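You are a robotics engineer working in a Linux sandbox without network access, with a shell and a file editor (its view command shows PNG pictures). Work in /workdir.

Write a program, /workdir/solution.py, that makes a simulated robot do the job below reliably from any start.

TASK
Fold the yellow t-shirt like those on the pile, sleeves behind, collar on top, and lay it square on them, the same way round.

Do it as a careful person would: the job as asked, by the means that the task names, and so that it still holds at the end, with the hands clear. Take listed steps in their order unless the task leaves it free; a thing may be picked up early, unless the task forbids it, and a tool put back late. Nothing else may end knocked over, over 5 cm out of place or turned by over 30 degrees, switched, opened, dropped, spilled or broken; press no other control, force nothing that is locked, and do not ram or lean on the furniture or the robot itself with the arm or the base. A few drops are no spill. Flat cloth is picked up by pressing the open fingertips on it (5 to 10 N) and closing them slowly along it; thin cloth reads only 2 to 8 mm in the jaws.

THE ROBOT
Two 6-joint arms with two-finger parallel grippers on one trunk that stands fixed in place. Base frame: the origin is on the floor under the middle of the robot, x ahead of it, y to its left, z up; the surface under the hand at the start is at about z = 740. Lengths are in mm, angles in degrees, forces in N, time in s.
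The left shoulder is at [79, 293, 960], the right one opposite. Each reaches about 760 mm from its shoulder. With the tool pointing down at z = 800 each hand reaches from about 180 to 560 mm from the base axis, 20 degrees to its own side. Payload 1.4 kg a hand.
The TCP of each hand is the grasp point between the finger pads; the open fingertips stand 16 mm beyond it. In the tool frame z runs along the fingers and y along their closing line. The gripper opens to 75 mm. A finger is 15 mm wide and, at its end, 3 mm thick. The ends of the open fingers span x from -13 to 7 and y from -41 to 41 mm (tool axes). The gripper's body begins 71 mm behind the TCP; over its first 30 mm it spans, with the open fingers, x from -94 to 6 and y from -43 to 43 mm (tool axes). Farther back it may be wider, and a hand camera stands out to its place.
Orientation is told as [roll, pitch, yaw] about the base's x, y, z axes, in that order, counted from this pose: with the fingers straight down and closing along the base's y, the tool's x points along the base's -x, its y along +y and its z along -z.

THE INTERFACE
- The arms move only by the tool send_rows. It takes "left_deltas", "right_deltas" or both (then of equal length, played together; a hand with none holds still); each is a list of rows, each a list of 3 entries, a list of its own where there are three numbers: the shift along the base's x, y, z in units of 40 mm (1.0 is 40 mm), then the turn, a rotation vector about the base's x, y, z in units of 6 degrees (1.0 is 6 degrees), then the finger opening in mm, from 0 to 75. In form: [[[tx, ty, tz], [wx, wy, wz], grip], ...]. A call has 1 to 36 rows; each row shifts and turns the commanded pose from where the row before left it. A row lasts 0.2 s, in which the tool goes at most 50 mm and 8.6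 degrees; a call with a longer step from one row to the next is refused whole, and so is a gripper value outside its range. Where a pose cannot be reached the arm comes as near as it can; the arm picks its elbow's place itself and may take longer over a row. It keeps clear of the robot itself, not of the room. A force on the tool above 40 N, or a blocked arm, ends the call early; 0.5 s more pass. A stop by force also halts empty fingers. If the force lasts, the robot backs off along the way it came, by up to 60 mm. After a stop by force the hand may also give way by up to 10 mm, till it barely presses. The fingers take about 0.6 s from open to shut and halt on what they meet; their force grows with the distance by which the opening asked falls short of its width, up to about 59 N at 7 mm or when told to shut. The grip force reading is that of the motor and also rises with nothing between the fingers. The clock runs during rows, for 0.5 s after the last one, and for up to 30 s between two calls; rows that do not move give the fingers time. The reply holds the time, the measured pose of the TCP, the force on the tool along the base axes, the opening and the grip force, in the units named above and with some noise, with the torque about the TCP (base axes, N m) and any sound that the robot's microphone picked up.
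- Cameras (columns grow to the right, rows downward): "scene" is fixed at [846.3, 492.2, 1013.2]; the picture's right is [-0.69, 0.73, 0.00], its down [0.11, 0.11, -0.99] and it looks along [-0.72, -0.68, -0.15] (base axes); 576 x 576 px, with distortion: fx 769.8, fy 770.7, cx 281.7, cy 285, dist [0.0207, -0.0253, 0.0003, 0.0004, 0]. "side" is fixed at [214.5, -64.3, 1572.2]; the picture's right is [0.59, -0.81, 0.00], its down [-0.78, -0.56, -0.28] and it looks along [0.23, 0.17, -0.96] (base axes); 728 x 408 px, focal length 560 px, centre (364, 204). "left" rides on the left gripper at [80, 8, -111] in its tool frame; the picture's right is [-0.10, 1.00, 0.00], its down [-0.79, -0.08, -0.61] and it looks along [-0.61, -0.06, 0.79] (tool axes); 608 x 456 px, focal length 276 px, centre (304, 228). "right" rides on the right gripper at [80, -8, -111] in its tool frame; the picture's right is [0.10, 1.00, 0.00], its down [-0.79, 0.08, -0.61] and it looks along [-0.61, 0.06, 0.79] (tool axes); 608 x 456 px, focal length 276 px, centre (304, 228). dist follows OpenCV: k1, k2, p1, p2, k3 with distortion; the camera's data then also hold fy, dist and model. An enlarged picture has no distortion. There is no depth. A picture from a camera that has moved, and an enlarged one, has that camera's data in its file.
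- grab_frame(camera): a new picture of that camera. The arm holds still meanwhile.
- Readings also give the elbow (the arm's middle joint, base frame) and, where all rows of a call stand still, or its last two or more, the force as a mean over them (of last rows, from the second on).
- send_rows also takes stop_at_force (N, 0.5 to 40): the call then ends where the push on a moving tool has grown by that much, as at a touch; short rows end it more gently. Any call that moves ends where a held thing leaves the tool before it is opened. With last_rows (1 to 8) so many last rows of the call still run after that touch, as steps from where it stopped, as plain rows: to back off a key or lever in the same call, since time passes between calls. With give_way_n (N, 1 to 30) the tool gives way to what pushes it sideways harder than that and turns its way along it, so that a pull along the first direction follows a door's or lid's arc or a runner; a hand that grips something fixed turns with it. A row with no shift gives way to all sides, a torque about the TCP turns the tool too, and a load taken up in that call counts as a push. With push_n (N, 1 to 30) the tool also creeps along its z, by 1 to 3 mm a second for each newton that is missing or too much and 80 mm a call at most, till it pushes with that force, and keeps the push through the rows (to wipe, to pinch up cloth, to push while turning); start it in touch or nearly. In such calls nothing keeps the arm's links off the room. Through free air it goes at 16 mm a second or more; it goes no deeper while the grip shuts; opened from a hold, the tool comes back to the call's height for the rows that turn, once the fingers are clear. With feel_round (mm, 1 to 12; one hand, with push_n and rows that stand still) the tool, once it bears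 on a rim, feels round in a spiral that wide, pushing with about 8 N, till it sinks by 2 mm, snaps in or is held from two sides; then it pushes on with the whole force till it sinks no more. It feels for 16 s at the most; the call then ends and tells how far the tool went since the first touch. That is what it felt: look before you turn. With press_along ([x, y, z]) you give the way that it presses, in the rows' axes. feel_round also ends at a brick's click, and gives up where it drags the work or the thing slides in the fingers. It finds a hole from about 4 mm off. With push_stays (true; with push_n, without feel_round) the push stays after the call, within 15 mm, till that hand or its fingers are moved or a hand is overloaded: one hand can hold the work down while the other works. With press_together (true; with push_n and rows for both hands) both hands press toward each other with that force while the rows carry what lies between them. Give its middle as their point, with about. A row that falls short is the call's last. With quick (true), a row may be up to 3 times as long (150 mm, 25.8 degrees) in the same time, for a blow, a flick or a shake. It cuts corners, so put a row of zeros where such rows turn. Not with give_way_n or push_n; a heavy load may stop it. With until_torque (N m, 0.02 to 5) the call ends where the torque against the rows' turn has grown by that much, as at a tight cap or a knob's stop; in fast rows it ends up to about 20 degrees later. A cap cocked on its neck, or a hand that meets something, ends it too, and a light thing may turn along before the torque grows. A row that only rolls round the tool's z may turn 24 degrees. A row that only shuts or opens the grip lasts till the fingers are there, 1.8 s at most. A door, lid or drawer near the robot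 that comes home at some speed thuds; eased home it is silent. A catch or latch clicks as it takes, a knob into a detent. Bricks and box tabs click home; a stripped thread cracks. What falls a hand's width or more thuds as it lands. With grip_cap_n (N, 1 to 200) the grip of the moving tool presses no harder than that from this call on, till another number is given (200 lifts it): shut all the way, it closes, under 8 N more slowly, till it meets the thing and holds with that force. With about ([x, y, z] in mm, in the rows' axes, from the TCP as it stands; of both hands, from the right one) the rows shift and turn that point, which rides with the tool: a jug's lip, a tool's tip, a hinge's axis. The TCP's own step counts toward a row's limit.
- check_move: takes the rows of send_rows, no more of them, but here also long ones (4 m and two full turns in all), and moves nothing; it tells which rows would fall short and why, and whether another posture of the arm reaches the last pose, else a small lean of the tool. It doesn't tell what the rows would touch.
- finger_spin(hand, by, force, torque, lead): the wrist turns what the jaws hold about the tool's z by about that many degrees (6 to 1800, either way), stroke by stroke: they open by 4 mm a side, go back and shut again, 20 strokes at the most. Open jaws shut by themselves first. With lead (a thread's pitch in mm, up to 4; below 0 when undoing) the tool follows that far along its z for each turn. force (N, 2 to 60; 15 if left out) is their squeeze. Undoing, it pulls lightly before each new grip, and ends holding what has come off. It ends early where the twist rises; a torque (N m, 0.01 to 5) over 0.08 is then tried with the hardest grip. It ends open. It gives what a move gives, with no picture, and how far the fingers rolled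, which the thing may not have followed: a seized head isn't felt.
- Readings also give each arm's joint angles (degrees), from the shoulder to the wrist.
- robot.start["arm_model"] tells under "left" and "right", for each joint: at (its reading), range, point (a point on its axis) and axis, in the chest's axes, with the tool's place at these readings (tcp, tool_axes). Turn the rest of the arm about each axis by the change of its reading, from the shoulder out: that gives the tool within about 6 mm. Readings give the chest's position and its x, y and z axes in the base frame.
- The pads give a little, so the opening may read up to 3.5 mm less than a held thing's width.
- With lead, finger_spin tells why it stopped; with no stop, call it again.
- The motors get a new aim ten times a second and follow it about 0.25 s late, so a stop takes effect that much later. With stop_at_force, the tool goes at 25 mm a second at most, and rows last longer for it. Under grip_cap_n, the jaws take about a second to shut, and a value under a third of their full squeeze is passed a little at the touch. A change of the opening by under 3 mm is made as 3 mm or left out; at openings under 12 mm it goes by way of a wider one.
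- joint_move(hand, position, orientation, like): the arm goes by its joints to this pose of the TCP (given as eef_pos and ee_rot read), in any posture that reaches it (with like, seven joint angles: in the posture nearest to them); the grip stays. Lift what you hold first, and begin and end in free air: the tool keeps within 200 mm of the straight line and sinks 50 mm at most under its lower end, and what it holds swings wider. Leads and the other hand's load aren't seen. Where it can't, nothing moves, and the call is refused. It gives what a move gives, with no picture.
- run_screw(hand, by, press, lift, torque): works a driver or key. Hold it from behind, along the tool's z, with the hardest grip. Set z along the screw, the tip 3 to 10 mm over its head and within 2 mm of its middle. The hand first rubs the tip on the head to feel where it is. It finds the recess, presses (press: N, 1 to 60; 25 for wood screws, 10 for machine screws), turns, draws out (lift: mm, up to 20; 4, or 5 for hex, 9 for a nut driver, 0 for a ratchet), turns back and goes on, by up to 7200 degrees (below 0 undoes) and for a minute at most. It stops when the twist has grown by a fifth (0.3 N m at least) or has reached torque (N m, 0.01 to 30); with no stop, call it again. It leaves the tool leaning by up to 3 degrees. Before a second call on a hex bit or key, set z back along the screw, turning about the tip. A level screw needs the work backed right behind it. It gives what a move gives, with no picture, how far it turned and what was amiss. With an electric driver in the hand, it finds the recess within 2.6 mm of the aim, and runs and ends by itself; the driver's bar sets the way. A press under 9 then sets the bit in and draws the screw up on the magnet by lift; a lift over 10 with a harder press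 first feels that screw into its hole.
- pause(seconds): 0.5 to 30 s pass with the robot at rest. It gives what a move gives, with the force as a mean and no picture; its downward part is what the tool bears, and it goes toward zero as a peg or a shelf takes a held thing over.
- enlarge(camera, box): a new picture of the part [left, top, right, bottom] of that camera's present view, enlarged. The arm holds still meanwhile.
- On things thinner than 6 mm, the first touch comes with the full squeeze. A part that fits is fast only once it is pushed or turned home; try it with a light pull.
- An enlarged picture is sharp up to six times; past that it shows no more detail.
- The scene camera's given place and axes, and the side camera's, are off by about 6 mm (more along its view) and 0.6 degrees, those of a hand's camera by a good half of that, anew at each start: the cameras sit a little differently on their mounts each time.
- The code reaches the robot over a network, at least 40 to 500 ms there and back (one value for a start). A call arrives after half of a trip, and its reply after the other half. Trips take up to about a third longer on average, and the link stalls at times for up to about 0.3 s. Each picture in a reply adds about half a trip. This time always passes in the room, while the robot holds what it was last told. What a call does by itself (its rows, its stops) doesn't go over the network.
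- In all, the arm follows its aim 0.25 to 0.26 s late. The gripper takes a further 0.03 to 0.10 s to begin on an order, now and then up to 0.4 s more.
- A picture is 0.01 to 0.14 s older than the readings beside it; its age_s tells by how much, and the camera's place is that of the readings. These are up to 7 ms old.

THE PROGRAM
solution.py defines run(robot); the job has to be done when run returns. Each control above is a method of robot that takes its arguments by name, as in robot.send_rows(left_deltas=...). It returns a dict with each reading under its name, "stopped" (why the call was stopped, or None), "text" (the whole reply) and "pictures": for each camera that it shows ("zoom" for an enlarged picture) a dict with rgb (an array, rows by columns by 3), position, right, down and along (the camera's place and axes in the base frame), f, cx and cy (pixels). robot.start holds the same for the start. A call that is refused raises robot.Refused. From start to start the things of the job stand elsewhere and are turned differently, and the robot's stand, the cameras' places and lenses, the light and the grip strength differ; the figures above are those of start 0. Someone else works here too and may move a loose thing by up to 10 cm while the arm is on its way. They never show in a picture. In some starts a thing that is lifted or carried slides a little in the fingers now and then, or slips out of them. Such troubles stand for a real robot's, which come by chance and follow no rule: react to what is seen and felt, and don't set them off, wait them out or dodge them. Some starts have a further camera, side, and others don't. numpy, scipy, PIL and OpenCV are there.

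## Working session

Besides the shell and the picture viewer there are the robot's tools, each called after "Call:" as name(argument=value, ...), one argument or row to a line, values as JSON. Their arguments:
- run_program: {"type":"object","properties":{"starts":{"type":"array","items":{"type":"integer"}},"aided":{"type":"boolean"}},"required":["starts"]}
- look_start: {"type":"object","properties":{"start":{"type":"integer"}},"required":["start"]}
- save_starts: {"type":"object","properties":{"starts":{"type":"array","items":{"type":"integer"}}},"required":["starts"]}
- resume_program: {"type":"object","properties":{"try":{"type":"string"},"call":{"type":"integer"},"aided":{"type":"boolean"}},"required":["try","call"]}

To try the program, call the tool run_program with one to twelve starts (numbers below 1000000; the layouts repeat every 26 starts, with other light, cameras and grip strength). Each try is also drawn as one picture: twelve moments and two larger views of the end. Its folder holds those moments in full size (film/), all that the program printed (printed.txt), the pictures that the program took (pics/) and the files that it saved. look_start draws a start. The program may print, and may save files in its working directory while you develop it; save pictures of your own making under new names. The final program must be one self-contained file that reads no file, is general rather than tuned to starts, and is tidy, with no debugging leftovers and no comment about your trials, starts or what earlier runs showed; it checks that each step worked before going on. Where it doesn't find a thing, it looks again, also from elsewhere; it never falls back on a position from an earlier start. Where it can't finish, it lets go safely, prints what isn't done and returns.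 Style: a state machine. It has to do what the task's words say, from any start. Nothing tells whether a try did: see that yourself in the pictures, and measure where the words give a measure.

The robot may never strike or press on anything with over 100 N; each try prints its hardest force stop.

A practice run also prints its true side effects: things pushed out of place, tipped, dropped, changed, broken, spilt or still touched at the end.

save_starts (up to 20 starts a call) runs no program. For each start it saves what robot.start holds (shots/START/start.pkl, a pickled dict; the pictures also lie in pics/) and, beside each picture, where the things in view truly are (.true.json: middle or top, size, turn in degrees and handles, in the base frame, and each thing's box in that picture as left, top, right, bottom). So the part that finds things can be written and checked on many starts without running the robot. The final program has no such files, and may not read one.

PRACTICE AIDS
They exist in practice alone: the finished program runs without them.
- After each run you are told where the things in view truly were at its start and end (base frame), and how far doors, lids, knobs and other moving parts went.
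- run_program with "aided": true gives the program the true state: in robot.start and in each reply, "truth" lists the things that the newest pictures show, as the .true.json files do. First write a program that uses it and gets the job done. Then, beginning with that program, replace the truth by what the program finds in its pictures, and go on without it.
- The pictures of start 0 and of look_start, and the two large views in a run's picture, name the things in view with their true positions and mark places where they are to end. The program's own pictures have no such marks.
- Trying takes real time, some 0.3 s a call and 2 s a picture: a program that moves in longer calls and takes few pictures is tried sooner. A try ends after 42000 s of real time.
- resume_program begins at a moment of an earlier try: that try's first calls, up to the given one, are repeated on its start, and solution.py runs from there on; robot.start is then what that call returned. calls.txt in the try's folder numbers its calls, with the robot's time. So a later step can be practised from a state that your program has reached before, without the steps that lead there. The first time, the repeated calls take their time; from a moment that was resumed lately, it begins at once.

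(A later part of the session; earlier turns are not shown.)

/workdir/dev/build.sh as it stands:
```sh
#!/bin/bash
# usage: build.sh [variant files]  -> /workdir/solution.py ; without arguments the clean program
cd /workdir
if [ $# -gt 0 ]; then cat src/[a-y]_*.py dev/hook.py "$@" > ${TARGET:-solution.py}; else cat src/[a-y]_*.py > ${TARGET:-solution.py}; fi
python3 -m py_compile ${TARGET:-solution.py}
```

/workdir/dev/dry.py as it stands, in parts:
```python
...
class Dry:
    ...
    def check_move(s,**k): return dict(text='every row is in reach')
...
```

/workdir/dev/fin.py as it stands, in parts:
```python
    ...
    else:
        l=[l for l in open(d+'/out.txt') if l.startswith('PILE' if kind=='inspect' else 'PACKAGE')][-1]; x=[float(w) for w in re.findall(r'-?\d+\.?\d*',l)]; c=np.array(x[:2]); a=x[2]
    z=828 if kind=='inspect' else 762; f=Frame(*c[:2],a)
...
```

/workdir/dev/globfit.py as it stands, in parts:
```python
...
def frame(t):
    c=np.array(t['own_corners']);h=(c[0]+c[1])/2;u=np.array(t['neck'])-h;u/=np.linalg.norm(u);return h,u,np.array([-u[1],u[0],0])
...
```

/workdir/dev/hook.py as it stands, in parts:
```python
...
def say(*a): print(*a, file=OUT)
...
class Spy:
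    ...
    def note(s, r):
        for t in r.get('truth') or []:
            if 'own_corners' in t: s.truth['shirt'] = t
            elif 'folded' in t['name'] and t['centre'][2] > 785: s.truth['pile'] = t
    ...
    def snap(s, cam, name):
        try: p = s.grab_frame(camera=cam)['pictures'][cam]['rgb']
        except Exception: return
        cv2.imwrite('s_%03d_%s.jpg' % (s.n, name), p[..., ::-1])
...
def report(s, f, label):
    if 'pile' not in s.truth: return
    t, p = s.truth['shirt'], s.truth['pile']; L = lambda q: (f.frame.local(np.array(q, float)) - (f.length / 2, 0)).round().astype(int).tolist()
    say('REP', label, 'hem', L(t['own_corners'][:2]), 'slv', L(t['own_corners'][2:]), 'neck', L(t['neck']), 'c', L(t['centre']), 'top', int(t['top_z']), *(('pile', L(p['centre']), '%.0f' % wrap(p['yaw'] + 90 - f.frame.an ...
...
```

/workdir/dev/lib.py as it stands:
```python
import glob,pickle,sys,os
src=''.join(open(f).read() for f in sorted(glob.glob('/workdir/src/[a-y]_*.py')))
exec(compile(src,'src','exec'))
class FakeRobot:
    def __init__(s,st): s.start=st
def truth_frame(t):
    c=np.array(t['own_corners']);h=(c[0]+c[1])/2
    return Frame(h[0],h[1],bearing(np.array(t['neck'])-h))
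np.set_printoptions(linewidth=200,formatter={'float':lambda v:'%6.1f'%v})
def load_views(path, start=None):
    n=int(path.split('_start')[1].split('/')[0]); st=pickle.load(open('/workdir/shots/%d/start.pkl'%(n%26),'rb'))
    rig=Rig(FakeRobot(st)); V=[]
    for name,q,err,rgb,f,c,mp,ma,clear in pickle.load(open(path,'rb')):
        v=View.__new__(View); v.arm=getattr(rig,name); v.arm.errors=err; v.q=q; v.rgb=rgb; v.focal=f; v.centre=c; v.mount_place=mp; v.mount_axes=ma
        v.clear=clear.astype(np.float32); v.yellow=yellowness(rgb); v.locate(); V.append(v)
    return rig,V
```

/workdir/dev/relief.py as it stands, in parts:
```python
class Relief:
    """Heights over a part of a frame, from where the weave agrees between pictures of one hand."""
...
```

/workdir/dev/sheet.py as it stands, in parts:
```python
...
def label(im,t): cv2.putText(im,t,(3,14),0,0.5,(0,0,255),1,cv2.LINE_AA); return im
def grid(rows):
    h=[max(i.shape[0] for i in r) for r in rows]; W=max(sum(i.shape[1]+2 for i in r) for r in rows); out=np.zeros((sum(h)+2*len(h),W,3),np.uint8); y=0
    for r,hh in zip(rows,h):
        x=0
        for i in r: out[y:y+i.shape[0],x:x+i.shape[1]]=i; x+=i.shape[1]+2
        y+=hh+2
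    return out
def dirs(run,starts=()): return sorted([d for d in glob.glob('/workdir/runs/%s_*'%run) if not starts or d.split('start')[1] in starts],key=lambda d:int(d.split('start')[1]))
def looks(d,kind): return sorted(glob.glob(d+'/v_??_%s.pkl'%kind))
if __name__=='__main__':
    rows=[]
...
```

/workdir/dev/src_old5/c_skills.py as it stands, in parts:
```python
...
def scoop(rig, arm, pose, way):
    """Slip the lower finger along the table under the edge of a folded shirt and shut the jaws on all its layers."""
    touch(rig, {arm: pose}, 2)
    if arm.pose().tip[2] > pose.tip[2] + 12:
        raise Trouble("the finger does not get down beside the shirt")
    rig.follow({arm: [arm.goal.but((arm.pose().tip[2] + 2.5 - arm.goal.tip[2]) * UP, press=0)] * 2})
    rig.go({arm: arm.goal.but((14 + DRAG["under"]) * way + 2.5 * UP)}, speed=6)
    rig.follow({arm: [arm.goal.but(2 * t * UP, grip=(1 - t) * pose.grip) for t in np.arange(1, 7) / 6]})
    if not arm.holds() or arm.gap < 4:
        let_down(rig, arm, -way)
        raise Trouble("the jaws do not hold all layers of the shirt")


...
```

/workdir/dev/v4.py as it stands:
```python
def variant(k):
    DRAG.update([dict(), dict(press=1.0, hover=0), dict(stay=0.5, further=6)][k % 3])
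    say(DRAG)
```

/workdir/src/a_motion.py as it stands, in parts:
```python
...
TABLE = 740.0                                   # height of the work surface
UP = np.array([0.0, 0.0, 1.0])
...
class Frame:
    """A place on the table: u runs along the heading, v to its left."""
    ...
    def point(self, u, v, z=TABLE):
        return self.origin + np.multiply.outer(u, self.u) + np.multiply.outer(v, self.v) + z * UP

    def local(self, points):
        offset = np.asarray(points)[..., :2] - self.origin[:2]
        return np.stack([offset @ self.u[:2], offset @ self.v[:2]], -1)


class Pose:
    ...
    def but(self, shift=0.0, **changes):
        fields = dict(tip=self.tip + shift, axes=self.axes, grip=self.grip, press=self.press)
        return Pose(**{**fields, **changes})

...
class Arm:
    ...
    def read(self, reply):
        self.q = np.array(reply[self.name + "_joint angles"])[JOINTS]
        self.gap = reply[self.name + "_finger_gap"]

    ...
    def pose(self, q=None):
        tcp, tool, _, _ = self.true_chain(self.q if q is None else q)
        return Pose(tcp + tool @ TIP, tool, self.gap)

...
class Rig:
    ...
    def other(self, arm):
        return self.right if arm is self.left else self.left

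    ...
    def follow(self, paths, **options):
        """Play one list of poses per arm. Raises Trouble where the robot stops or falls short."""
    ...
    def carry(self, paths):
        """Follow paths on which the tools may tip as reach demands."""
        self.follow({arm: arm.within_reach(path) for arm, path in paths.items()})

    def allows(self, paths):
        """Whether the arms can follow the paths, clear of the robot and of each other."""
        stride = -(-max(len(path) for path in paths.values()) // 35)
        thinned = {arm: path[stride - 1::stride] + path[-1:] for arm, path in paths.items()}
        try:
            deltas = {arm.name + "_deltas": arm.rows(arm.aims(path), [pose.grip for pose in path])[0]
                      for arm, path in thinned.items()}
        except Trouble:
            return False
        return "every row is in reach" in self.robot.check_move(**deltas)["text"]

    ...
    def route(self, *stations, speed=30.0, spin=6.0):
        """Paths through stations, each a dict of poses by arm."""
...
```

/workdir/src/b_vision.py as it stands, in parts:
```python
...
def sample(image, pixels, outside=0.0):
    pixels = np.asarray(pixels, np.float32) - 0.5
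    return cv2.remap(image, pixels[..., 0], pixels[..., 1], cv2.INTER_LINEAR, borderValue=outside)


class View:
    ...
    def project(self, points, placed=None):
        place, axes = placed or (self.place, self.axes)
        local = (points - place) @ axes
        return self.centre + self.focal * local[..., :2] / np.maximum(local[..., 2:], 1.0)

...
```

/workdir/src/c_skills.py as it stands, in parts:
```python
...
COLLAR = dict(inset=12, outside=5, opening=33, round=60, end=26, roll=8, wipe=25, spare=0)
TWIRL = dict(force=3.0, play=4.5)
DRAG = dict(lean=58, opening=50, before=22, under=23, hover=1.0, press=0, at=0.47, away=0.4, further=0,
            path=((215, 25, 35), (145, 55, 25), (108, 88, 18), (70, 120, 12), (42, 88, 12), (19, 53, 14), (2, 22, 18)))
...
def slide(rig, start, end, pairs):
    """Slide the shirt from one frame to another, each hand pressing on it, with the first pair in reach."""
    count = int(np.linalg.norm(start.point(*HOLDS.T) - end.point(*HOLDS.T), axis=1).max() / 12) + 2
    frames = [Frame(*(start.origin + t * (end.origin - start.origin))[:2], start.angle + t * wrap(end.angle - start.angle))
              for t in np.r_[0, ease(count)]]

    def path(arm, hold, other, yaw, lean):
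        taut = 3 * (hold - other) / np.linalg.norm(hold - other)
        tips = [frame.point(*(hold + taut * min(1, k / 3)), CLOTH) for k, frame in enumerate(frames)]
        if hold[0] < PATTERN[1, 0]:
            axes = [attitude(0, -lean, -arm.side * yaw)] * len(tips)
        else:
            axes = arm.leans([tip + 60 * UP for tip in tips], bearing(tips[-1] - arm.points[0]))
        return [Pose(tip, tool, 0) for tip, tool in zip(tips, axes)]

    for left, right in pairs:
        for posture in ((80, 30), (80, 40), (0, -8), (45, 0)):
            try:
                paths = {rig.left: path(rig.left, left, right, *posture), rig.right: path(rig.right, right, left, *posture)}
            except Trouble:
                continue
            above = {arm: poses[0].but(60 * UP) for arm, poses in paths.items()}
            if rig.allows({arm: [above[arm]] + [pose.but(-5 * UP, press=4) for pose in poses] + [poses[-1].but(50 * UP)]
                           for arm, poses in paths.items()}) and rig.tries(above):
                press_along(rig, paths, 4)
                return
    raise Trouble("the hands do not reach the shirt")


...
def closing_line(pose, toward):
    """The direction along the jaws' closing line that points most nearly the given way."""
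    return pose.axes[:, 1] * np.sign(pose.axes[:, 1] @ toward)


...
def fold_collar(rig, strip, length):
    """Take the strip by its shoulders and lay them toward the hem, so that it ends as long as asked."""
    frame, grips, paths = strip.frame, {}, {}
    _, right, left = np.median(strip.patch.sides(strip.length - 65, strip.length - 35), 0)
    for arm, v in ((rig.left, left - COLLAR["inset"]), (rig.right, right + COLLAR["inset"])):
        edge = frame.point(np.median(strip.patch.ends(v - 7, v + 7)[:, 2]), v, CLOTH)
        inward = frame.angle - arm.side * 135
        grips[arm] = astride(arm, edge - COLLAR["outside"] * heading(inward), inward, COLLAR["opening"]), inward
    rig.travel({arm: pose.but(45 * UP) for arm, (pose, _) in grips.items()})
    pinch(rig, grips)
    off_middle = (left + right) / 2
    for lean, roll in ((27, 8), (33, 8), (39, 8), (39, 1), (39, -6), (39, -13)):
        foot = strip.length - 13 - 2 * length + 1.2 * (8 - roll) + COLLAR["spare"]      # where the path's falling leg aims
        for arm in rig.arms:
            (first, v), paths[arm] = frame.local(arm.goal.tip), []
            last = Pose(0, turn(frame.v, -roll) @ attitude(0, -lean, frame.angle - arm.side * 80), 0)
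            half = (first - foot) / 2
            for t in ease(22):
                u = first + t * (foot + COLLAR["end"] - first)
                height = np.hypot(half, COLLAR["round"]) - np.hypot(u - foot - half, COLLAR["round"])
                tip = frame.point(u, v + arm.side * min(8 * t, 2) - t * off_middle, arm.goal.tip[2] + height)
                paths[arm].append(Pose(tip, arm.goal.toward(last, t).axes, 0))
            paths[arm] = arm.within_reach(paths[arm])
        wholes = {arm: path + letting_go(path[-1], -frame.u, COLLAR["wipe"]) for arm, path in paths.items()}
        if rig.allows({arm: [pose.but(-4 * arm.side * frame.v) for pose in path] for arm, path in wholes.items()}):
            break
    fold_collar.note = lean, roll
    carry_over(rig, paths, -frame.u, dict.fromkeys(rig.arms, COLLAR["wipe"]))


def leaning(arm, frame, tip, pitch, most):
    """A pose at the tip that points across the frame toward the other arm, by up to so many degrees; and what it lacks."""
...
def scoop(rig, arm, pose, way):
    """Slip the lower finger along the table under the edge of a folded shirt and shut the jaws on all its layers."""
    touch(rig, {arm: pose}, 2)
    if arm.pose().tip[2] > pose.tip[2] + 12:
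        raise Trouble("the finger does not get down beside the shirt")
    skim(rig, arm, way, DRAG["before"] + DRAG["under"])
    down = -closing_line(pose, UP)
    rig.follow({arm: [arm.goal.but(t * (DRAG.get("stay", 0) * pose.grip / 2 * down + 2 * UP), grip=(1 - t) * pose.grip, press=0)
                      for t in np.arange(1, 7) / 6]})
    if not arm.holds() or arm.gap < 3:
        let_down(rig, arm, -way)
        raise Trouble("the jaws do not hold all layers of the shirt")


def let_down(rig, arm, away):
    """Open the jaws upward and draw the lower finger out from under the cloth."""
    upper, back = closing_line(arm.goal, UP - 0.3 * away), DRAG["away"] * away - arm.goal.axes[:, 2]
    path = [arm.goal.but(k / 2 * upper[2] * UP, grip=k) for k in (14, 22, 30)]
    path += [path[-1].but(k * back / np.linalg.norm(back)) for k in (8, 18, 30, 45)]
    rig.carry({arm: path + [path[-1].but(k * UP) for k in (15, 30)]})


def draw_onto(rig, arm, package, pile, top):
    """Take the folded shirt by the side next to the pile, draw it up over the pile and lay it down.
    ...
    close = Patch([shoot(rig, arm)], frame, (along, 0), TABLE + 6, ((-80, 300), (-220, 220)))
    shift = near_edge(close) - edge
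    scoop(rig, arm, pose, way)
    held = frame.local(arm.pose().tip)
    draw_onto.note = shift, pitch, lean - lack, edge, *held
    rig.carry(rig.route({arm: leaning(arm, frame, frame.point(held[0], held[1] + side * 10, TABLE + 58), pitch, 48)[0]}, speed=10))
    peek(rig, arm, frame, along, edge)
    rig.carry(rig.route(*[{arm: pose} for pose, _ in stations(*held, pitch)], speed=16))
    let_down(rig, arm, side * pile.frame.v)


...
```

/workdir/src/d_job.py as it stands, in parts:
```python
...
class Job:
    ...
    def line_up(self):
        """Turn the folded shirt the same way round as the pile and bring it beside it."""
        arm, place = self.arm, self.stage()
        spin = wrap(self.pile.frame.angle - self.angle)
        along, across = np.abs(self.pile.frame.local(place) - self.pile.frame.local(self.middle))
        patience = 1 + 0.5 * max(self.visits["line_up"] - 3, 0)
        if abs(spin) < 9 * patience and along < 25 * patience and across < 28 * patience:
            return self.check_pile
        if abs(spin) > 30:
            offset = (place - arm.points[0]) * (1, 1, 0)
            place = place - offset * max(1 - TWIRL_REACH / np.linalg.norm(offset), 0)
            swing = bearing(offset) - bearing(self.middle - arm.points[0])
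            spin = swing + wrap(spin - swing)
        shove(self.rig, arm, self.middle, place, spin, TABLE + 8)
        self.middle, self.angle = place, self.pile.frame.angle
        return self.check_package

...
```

View /workdir/dev/v.jpg

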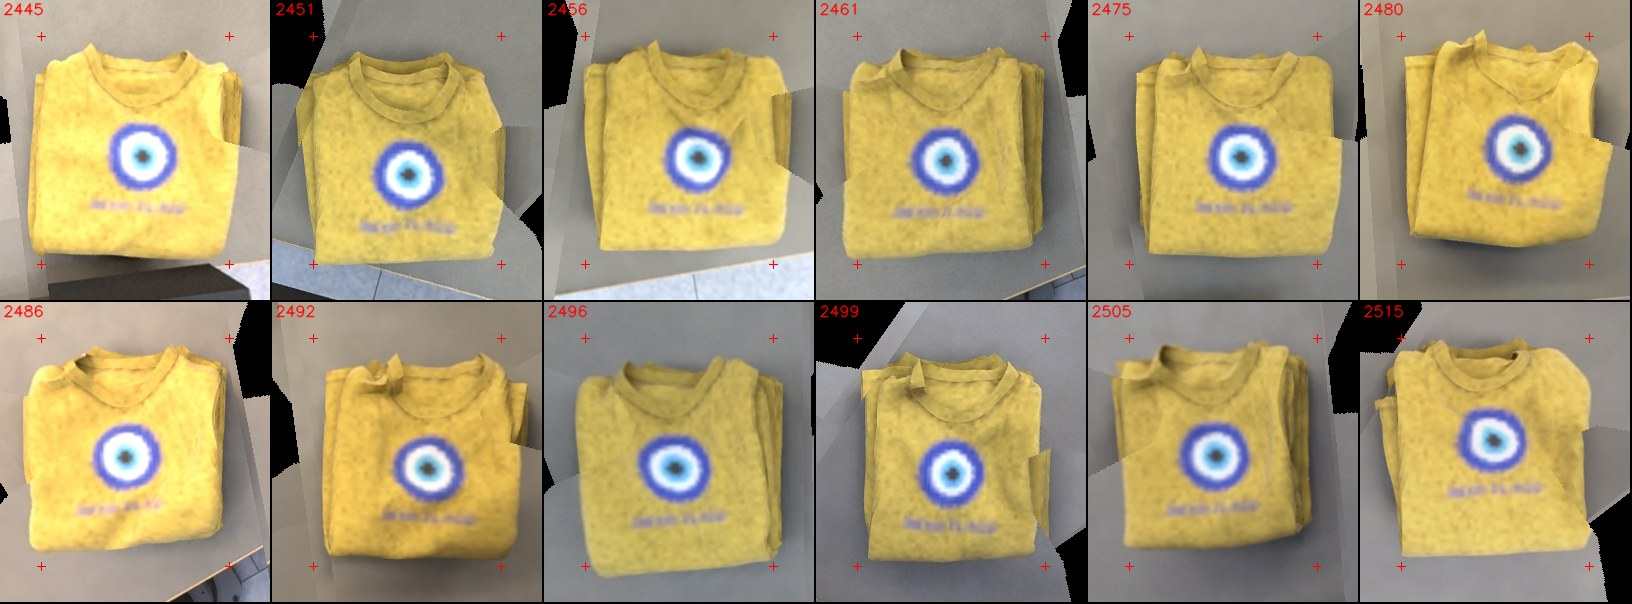

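```bash
cd /workdir; for n in 2445 2456 2480 2499; do echo == $n; sed -n '/STATE fold_collar/,/STATE check_package/p' runs/033_start$n/out.txt | grep -v TRUTH | tail -9 | cut -c1-270; done; for d in runs/032_*; do echo -n "${d#*start}:$(sed -n '/STATE fold_collar/,/STATE check_package/p' $d/out.txt | grep -c ' check ') "; done
```

```text
== 2445
  #144 send_ t=179.4 l [645.4 72.9 755.8] [-4.6 -41.5 -37.5] g2.9 F[6.0 -0.1 6.2] r [643.2 -55.4 762.5] [-1.8 -44.3 50.3] g2.3 F[5.8 0.9 6.3]  
PINCH [('left', 2.9), ('right', 2.3)]
  #145 check left hand would fall short: row 30, 31, 32, 33, 34 (row 30: the arm would meet the robot's body; short by 7.0 mm and 0.0 degrees; another posture of the arm reaches the last pose) right hand would fall short: row 30, 31, 32 (row 30: the arm would meet the r
  #146 check left hand would fall short: row 29, 30, 31, 32, 33, 34 (row 29: the arm would meet the robot's body; short by 3.0 mm and 0.0 degrees; another posture of the arm reaches the last pose) right hand would fall short: row 30, 31, 32, 33, 34 (row 30: the arm woul
  #147 check left hand would fall short: row 29, 30, 31, 32, 33, 34 (row 29: the arm would meet the robot's body; short by 4.0 mm and 0.0 degrees; another posture of the arm reaches the last pose) right hand would fall short: row 29, 30, 31, 32, 33, 34 (row 29: the arm 
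  #149 send_ t=186.2 l [257.0 65.6 770.5] [-0.7 -37.8 -75.4] g2.7 F[0.5 0.7 3.5] r [256.8 -66.3 781.1] [-4.3 -40.2 87.4] g2.1 F[0.9 -0.6 2.5]  
  #150 send_ t=189.2 l [222.1 66.9 823.8] [1.6 -40.0 -77.0] g23.8 F[-1.2 0.2 -1.7] r [228.2 -67.0 838.4] [-8.0 -42.4 89.3] g24.1 F[-1.7 1.0 -0.3]  
COLLAR (39, 1)
STATE check_package call 150 t 189
== 2456
  #143 send_ t=163.6 l [658.1 64.0 751.6] [-1.8 -46.6 -45.2] g2.8 F[6.4 -1.5 4.0] r [641.6 -49.8 763.9] [-0.5 -44.4 45.9] g2.4 F[5.9 1.0 5.8]  
PINCH [('left', 2.8), ('right', 2.4)]
  #144 check right hand would fall short: row 31 (row 31: the arm would meet the robot's body; short by 12.0 mm and 2.0 degrees; another posture of the arm reaches the last pose)
  #145 check right hand would fall short: row 31, 32 (row 31: the arm would meet the robot's body; short by 13.0 mm and 2.0 degrees; another posture of the arm reaches the last pose)
  #146 check right hand would fall short: row 30, 31, 32, 33 (row 30: the arm would meet the robot's body; short by 4.0 mm and 0.0 degrees; another posture of the arm reaches the last pose)
  #148 send_ t=169.8 l [275.0 74.3 773.8] [0.9 -37.1 -82.7] g2.6 F[1.8 0.9 2.8] r [265.7 -48.3 784.2] [-4.6 -40.3 83.7] g2.3 F[0.8 0.4 2.9]  
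  #149 send_ t=172.7 l [243.9 79.1 829.6] [4.0 -38.9 -84.3] g24.4 F[-1.2 0.8 -1.2] r [230.2 -51.4 836.6] [-6.7 -42.0 85.3] g24.2 F[-1.1 -0.8 -0.9]  
COLLAR (39, 1)
STATE check_package call 149 t 173
== 2480
  #147 send_ t=186.1 l [646.9 77.6 755.5] [-6.3 -43.5 -38.0] g4.3 F[5.1 0.1 6.3] r [649.0 -48.8 755.5] [3.1 -45.5 45.3] g3.0 F[5.2 0.3 6.0]  
PINCH [('left', 4.3), ('right', 3.0)]
  #148 check left hand would fall short: row 31 (row 31: the arm would meet the robot's body; short by 13.0 mm and 2.0 degrees; another posture of the arm reaches the last pose)
  #149 check left hand would fall short: row 31, 32, 33, 34 (row 31: the arm would meet the robot's body; short by 15.0 mm and 2.0 degrees; another posture of the arm reaches the last pose)
  #150 check left hand would fall short: row 30, 31, 32, 33, 34 (row 30: the arm would meet the robot's body; short by 4.0 mm and 0.0 degrees; another posture of the arm reaches the last pose)
  #152 send_ t=192.7 l [257.9 71.4 774.0] [-2.9 -38.8 -75.4] g2.4 F[1.4 0.9 2.0] r [267.5 -66.1 776.1] [-0.6 -38.4 83.6] g2.7 F[1.6 -1.0 2.1]  
  #153 send_ t=195.7 l [226.2 72.6 826.9] [-0.4 -40.5 -77.1] g23.8 F[0.2 -0.5 -1.2] r [236.9 -69.7 830.7] [-3.3 -39.9 84.7] g24.3 F[-0.5 0.1 -1.6]  
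COLLAR (39, 1)
STATE check_package call 153 t 196
== 2499
  #160 send_ t=181.1 l [651.7 60.5 755.9] [-4.5 -44.3 -39.7] g2.2 F[5.8 0.1 5.8] r [652.7 -49.4 765.3] [-2.2 -46.5 48.4] g2.6 F[5.0 0.3 6.1]  
PINCH [('left', 2.2), ('right', 2.6)]
  #161 check right hand would fall short: row 27, 28, 29, 30, 31, 32 (row 27: the arm would meet the other arm; short by 4.0 mm and 0.0 degrees; another posture of the arm reaches the last pose)
  #162 check left hand would fall short: row 32 (row 32: the arm would meet the robot's body; short by 18.0 mm and 0.0 degrees; another posture of the arm reaches the last pose)
  #163 check left hand would fall short: row 31, 32, 33, 34 (row 31: the arm would meet the robot's body; short by 3.0 mm and 1.0 degrees; another posture of the arm reaches the last pose) right hand would fall short: row 31 (row 31: the arm would meet the robot's body;
  #165 send_ t=187.2 l [266.2 53.2 770.2] [-0.9 -38.9 -77.3] g2.2 F[0.0 0.6 3.5] r [271.5 -61.2 780.6] [-6.4 -40.3 86.8] g2.2 F[0.9 -1.8 3.2]  
  #166 send_ t=190.1 l [233.1 58.6 823.8] [1.8 -40.4 -79.0] g23.7 F[-1.1 -0.9 -0.8] r [239.3 -63.2 833.1] [-8.6 -41.9 87.8] g24.1 F[-1.9 0.4 -0.3]  
COLLAR (39, 1)
STATE check_package call 166 t 190
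2106:0 2138:0 2176:5 2203:1 2212:0 2259:0 2283:3 2289:0 2319:0 2348:0 2379:0 2414:2 
```

```bash
cd /workdir; python3 dev/fin.py 033 check_package:0
```

```text
(no output)
```

View /workdir/dev/v.jpg

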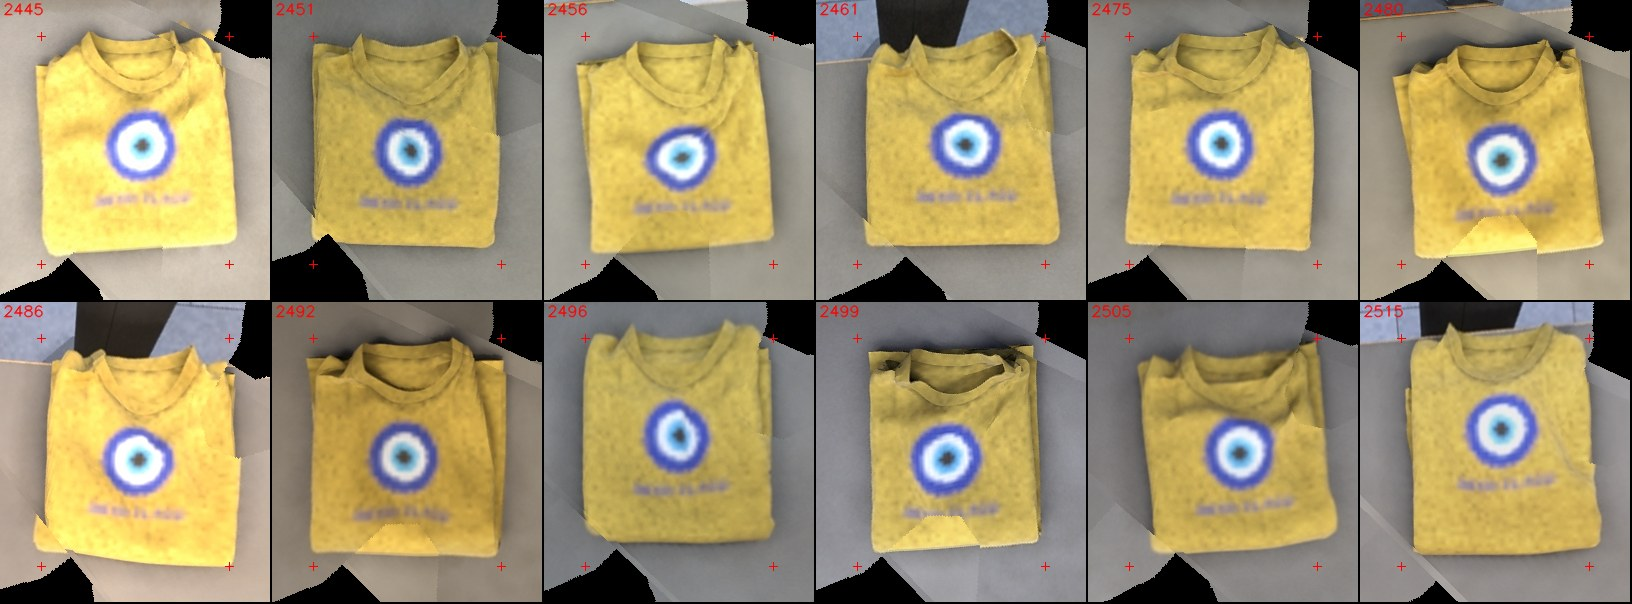

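```bash
cd /workdir; cat > dev/t10.py <<'E'
import sys; sys.path.insert(0,'/workdir/dev')
from sheet import *
ims=[]
for d in dirs(sys.argv[1]):
  for p in sorted(glob.glob(d+'/v_peek*.pkl')):
    rig,V=load_views(p); v=V[0]; o,a,along,edge=pickle.load(open(p.replace('v_peek','peek'),'rb')); f=Frame(*o[:2],a)
    im=np.ascontiguousarray(v.rgb[...,::-1]); out=[]
    for k in (-10,0,8,16,24,32,45):
        px=v.project(f.point(along+np.arange(-10,31,5.),np.full(9,edge+k),TABLE+4))[None]
        out.append('%.1f/%.1f'%((sample(v.yellow,px)>.3).mean(),sample(v.clear,px).mean()))
        for x,y in px[0]: cv2.circle(im,(int(x),int(y)),1,(0,0,255),-1)
    print(d[-4:],*out); ims.append(cv2.resize(cv2.rotate(im[20:330,120:560],cv2.ROTATE_90_CLOCKWISE),None,fx=.8,fy=.8))
cv2.imwrite('/workdir/dev/v.jpg',grid([ims[:6]]))
E
python3 dev/t10.py 033
```

```text
2445 0.0/1.0 0.0/1.0 0.0/1.0 0.0/1.0 0.0/1.0 0.0/1.0 0.3/1.0
2451 0.0/1.0 0.0/1.0 0.0/1.0 0.0/1.0 0.0/1.0 0.0/1.0 0.4/1.0
2456 0.0/1.0 0.0/1.0 0.0/1.0 0.0/1.0 0.0/1.0 0.0/1.0 0.1/1.0
2461 0.0/1.0 0.0/1.0 0.0/1.0 0.0/1.0 0.0/1.0 0.1/1.0 0.4/1.0
2475 0.0/1.0 0.0/1.0 0.0/1.0 0.1/1.0 0.3/1.0 0.6/1.0 1.0/1.0
2480 0.0/1.0 0.0/1.0 0.0/1.0 0.0/1.0 0.0/1.0 0.2/1.0 0.8/1.0
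2486 0.0/1.0 0.0/1.0 0.0/1.0 0.0/1.0 0.1/1.0 0.4/1.0 1.0/1.0
2492 0.0/1.0 0.0/1.0 0.0/1.0 0.0/1.0 0.0/1.0 0.1/1.0 1.0/1.0
2496 0.0/1.0 0.0/1.0 0.0/1.0 0.0/1.0 0.0/1.0 0.1/1.0 0.4/1.0
2499 0.0/1.0 0.0/1.0 0.0/1.0 0.0/1.0 0.0/1.0 0.0/1.0 0.6/1.0
2505 0.0/1.0 0.0/1.0 0.0/1.0 0.0/1.0 0.2/1.0 0.3/1.0 0.7/1.0
2515 0.9/1.0 1.0/1.0 1.0/1.0 1.0/1.0 1.0/1.0 1.0/1.0 1.0/1.0
```

View /workdir/dev/v.jpg

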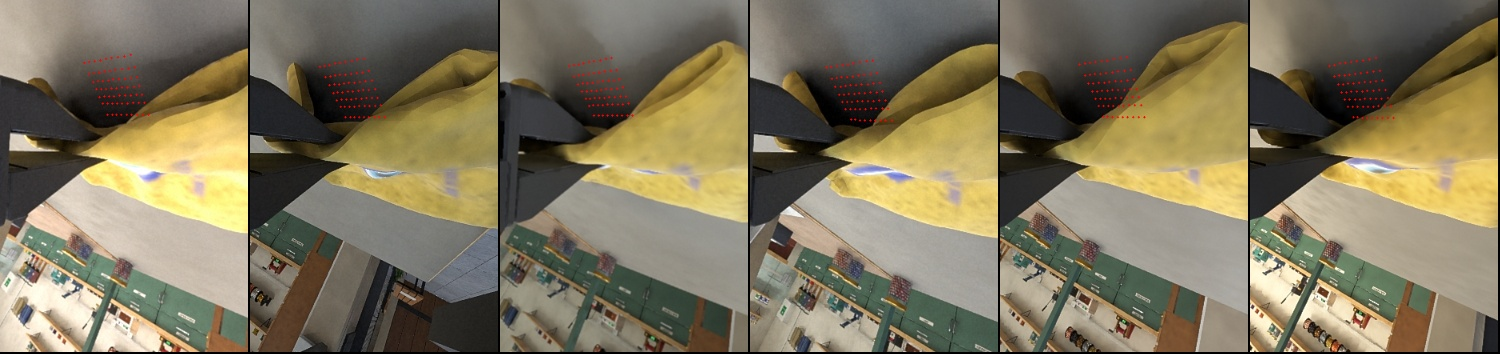

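```bash
cd /workdir; cat dev/relief.py; ls runs/033_start2456/film runs/033_start2456/pics | head -30; python3 -c "
from PIL import Image
print(Image.open('runs/033_start2456/film.png').size, Image.open('runs/033_start2456/film/00_0s.png').size)"
```

```text
class Relief:
    """Heights over a part of a frame, from where the weave agrees between pictures of one hand."""
    CELL = 2.5

    def __init__(self, views, frame, span, heights):
        self.frame = frame
        self.us, self.vs = (np.arange(low, high + 1, self.CELL) for low, high in span)
        flat = frame.point(*np.meshgrid(self.us, self.vs, indexing="ij"), 0)
        greys = {view: np.log(cv2.GaussianBlur(view.rgb[..., :2].sum(2, np.float32), (0, 0), 0.7) + 20)
                 for view in views}
        scores = np.array([self.agreement(greys, flat + z * UP) for z in heights])
        best = self.smoothed(-scores).argmin(0)
        self.height = cv2.medianBlur(np.float32(heights[best]), 5)
        self.score = np.take_along_axis(scores, best[None], 0)[0]
        self.points = flat + self.height[..., None] * UP
        cloth, bare = np.zeros((2,) + best.shape)
        for view in views:
            pixels = view.project(self.points)
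            clear, yellow = sample(view.clear, pixels) > 0.99, sample(view.yellow, pixels) > 0.3
            cloth, bare = cloth + (clear & yellow), bare + (clear & ~yellow)
        self.cloth = cloth > 2 * bare

    @staticmethod
    def agreement(greys, points):
        def blur(image, sigma=2.2):
            return cv2.GaussianBlur(image, (0, 0), sigma)
        sums = {}
        for view, grey in greys.items():
            pixels = view.project(points)
            clear = np.float32(sample(view.clear, pixels) > 0.99)
            weave = sample(grey, pixels)
            weave -= blur(weave, 1.8)
            weave *= clear / (np.sqrt(blur(weave * weave, 1.8)) + 0.004)
            sums[view.arm] = sums.get(view.arm, 0) + np.array([weave, weave ** 2, clear])
        together = sum(total ** 2 - squares for total, squares, _ in sums.values())
        pairs = sum(count ** 2 - count for _, _, count in sums.values())
        return blur(together) / np.maximum(blur(pairs), 1)

    @staticmethod
    def smoothed(costs, step=0.06, jump=0.9):
        """Costs summed along rows and columns, with a price on changes of height."""
        total = np.zeros_like(costs)
        for axis in (1, 2):
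            for way in (1, -1):
                before = np.zeros_like(np.moveaxis(costs, axis, 0)[0])
                for cost, summed in zip(np.moveaxis(costs, axis, 0)[::way], np.moveaxis(total, axis, 0)[::way]):
                    before = np.minimum(before - before.min(0), jump)
                    for shift in (1, 2):
                        before[shift:] = np.minimum(before[shift:], before[:-shift] + step * shift)
                        before[:-shift] = np.minimum(before[:-shift], before[shift:] + step * shift)
                    before = before + cost
                    summed += before
        return total
runs/033_start2456/film:
00_0s.png
01_19s.png
02_45s.png
03_66s.png
04_82s.png
05_101s.png
06_128s.png
07_152s.png
08_179s.png
09_217s.png
10_269s.png
11_301s.png

runs/033_start2456/pics:
000_left.json
000_left.png
000_right.json
000_right.png
000_scene.json
000_scene.png
000_side.json
000_side.png
003_left.json
003_left.png
004_right.json
004_right.png
008_left.json
008_left.png
009_right.json
(1280, 1000) (640, 400)
```

View /workdir/runs/033_start2456/film.png

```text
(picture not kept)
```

```bash
cd /workdir; cat > dev/hm.py <<'E'
"""hm.py RUN kind:i [starts] : height maps"""
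import sys; sys.path.insert(0,'/workdir/dev')
from sheet import *
def frame_of(d,p,kind):
    l=[l for l in open(d+'/out.txt') if l.startswith('PILE' if kind in('inspect','check_pile') else 'PACKAGE')][-1]; x=[float(w) for w in re.findall(r'-?\d+\.?\d*',l)]
    return Frame(*x[:3]),x[-1] if kind in('inspect',) else 740 if kind!='check_pile' else x[-1]-21
def hm(d,kind,i):
    p=looks(d,kind)[i]; rig,V=load_views(p); f,z=frame_of(d,p,kind)
    R=Relief(V,f,((-135,135),(-125,125)),z+np.arange(-6,66,2.))
    h=(R.height-z)[::-1,::-1]; im=cv2.applyColorMap(np.uint8(np.clip(h/60*255,0,255)),cv2.COLORMAP_TURBO); im[~R.cloth[::-1,::-1]]=0
    return label(cv2.resize(im,None,fx=1.35,fy=1.35),d.split('start')[1])
if __name__=='__main__':
    rows=[[hm(d,s.split(':')[0],int(s.split(':')[1])) for d in dirs(sys.argv[1],sys.argv[3:]) if looks(d,s.split(':')[0])] for s in sys.argv[2].split(',')]
    bar=cv2.applyColorMap(np.uint8(np.tile(np.linspace(0,255,600),(16,1))),cv2.COLORMAP_TURBO)
    for k in range(0,60,10): cv2.putText(bar,str(k),(k*10,13),0,.45,(255,255,255))
    cv2.imwrite('/workdir/dev/v.jpg',grid(rows+[[bar]]))
E
python3 dev/hm.py 033 check_package:-1,inspect:0,check_pile:0
```

```text
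(no output)
```

View /workdir/dev/v.jpg

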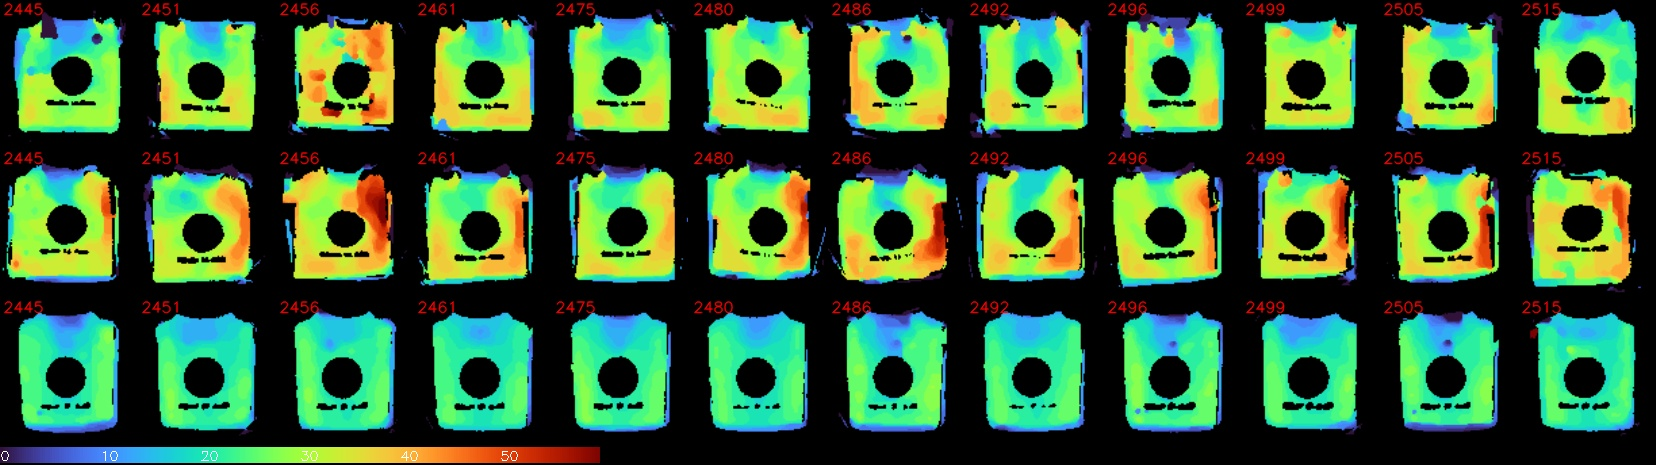

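```bash
cd /workdir; python3 - <<'E'
p='src/a_motion.py'; s=open(p).read()
def rep(a,b):
    global s
    assert s.count(a)==1,a
    s=s.replace(a,b)
rep('''    def allows(self, paths):
        """Whether the arms can follow the paths, clear of the robot and of each other."""
''','''    def hindrance(self, paths):
        """What keeps the arms from following the paths; nothing if they stay clear of the robot and of each other."""
''')
rep('''        except Trouble:
            return False
        return "every row is in reach" in self.robot.check_move(**deltas)["text"]
''','''        except Trouble as trouble:
            return str(trouble)
        verdict = self.robot.check_move(**deltas)["text"]
        return "" if "every row is in reach" in verdict else verdict

    def allows(self, paths):
        return not self.hindrance(paths)
''')
open(p,'w').write(s)
p='src/c_skills.py'; s=open(p).read()
rep('''    off_middle = (left + right) / 2
    for lean, roll in ((27, 8), (33, 8), (39, 8), (39, 1), (39, -6), (39, -13)):
        foot = strip.length - 13 - 2 * length + 1.2 * (8 - roll) + COLLAR["spare"] ''','''    off_middle, lean, roll = (left + right) / 2, 27, 8
    for _ in range(6):
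        fold_collar.note = lean, roll
        foot = strip.length - 2 * length + 22 - roll - lean + COLLAR["spare"] ''')
rep('''        if rig.allows({arm: [pose.but(-4 * arm.side * frame.v) for pose in path] for arm, path in wholes.items()}):
            break
    fold_collar.note = lean, roll
''','''        hindrance = rig.hindrance({arm: [pose.but(-3 * arm.side * frame.v) for pose in path] for arm, path in wholes.items()})
        if not hindrance:
            break
        lean, roll = (lean + 4, roll) if "other arm" in hindrance else (lean, roll - 4)
''')
rep('further=0','further=6')
rep('''    down = -closing_line(pose, UP)
    rig.follow({arm: [arm.goal.but(t * (DRAG.get("stay", 0) * pose.grip / 2 * down + 2 * UP), grip=(1 - t) * pose.grip, press=0)
                      for t in np.arange(1, 7) / 6]})
''','''    rig.follow({arm: [arm.goal.but(2 * t * UP, grip=(1 - t) * pose.grip) for t in np.arange(1, 7) / 6]})
''')
rep('''    let_down(rig, arm, side * pile.frame.v)
''','''    release(rig, arm, pile, top)


def release(rig, arm, pile, top):
    let_down(rig, arm, arm.side * pile.frame.v)
''')
open(p,'w').write(s)
p='src/d_job.py'; s=open(p).read()
rep('draw=45','draw=38')
open(p,'w').write(s)
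E
cat > dev/v5.py <<'E'
def variant(k):
    DRAG['kind'] = k % 3
    if k % 3 == 2: DRAG['path'] = DRAG['path'] + ((-6, 13, 34),)
    say(DRAG)
def release(rig, arm, pile, top):
    s, away, k = rig.robot, arm.side * pile.frame.v, DRAG['kind']
    s.snap('right', 'held'); report(s, pile, 'held')
    if k == 1:
        end = arm.goal
        let_down(rig, arm, away); s.snap('right', 'let'); report(s, pile, 'let')
        u, v = pile.frame.local(end.tip)
        pitch = draw_onto.note[1]
        at = lambda dv, h: {arm: leaning(arm, pile.frame, pile.frame.point(u + 10, v + arm.side * dv, top + h), pitch, 30)[0]}
        rig.carry(rig.route(at(-30, 65), at(-25, 20), at(50, 18), at(65, 75), speed=10))
    else:
        line = closing_line(arm.goal, away)
        path = [arm.goal.but(g / 2 * line * (1, 1, 0) + abs(g / 2 * line[2]) * UP * (k == 2), grip=g) for g in (14, 22, 30)]
        path += [path[-1].but(t * (45 * away + (0 if k == 2 else -5) * UP)) for t in np.arange(1, 7) / 6]
        rig.carry({arm: path + [path[-1].but(g * (UP + 0.4 * away)) for g in (8, 20, 38, 60)]})
    s.snap('right', 'done'); report(s, pile, 'done')
E
dev/build.sh dev/v5.py; for n in 0 45 58; do python3 dev/dry.py $n; grep 'NOTE\|COLLAR\|TROUBLE\|Error' /tmp/dry/000_start$n/out.txt; done; rm -rf runs/032_*; for d in runs/033_*; do rm -rf $d/pics $d/film; done; python3 -c "
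for k,L in ((99,(2,6,11,21)),(97,(4,8,14,23)),(98,(13,15,18,25))): print(k%3,[26*k+l for l in L])"
```

```text
The shirt lies folded on the pile.
dry 0 sim 246 s, real 15 s
COLLAR (27, 8)
NOTE shift, pitch, lean, edge, along, held [6.0 0.0 58.0 -91.0 100.0 -59.2]
The shirt lies folded on the pile.
dry 45 sim 236 s, real 18 s
COLLAR (27, 8)
NOTE shift, pitch, lean, edge, along, held [2.0 40.0 58.0 -91.0 105.9 -59.1]
The shirt lies folded on the pile.
dry 58 sim 232 s, real 16 s
COLLAR (27, 8)
NOTE shift, pitch, lean, edge, along, held [6.0 0.0 58.0 -91.0 110.4 -55.3]
0 [2576, 2580, 2585, 2595]
1 [2526, 2530, 2536, 2545]
2 [2561, 2563, 2566, 2573]
```

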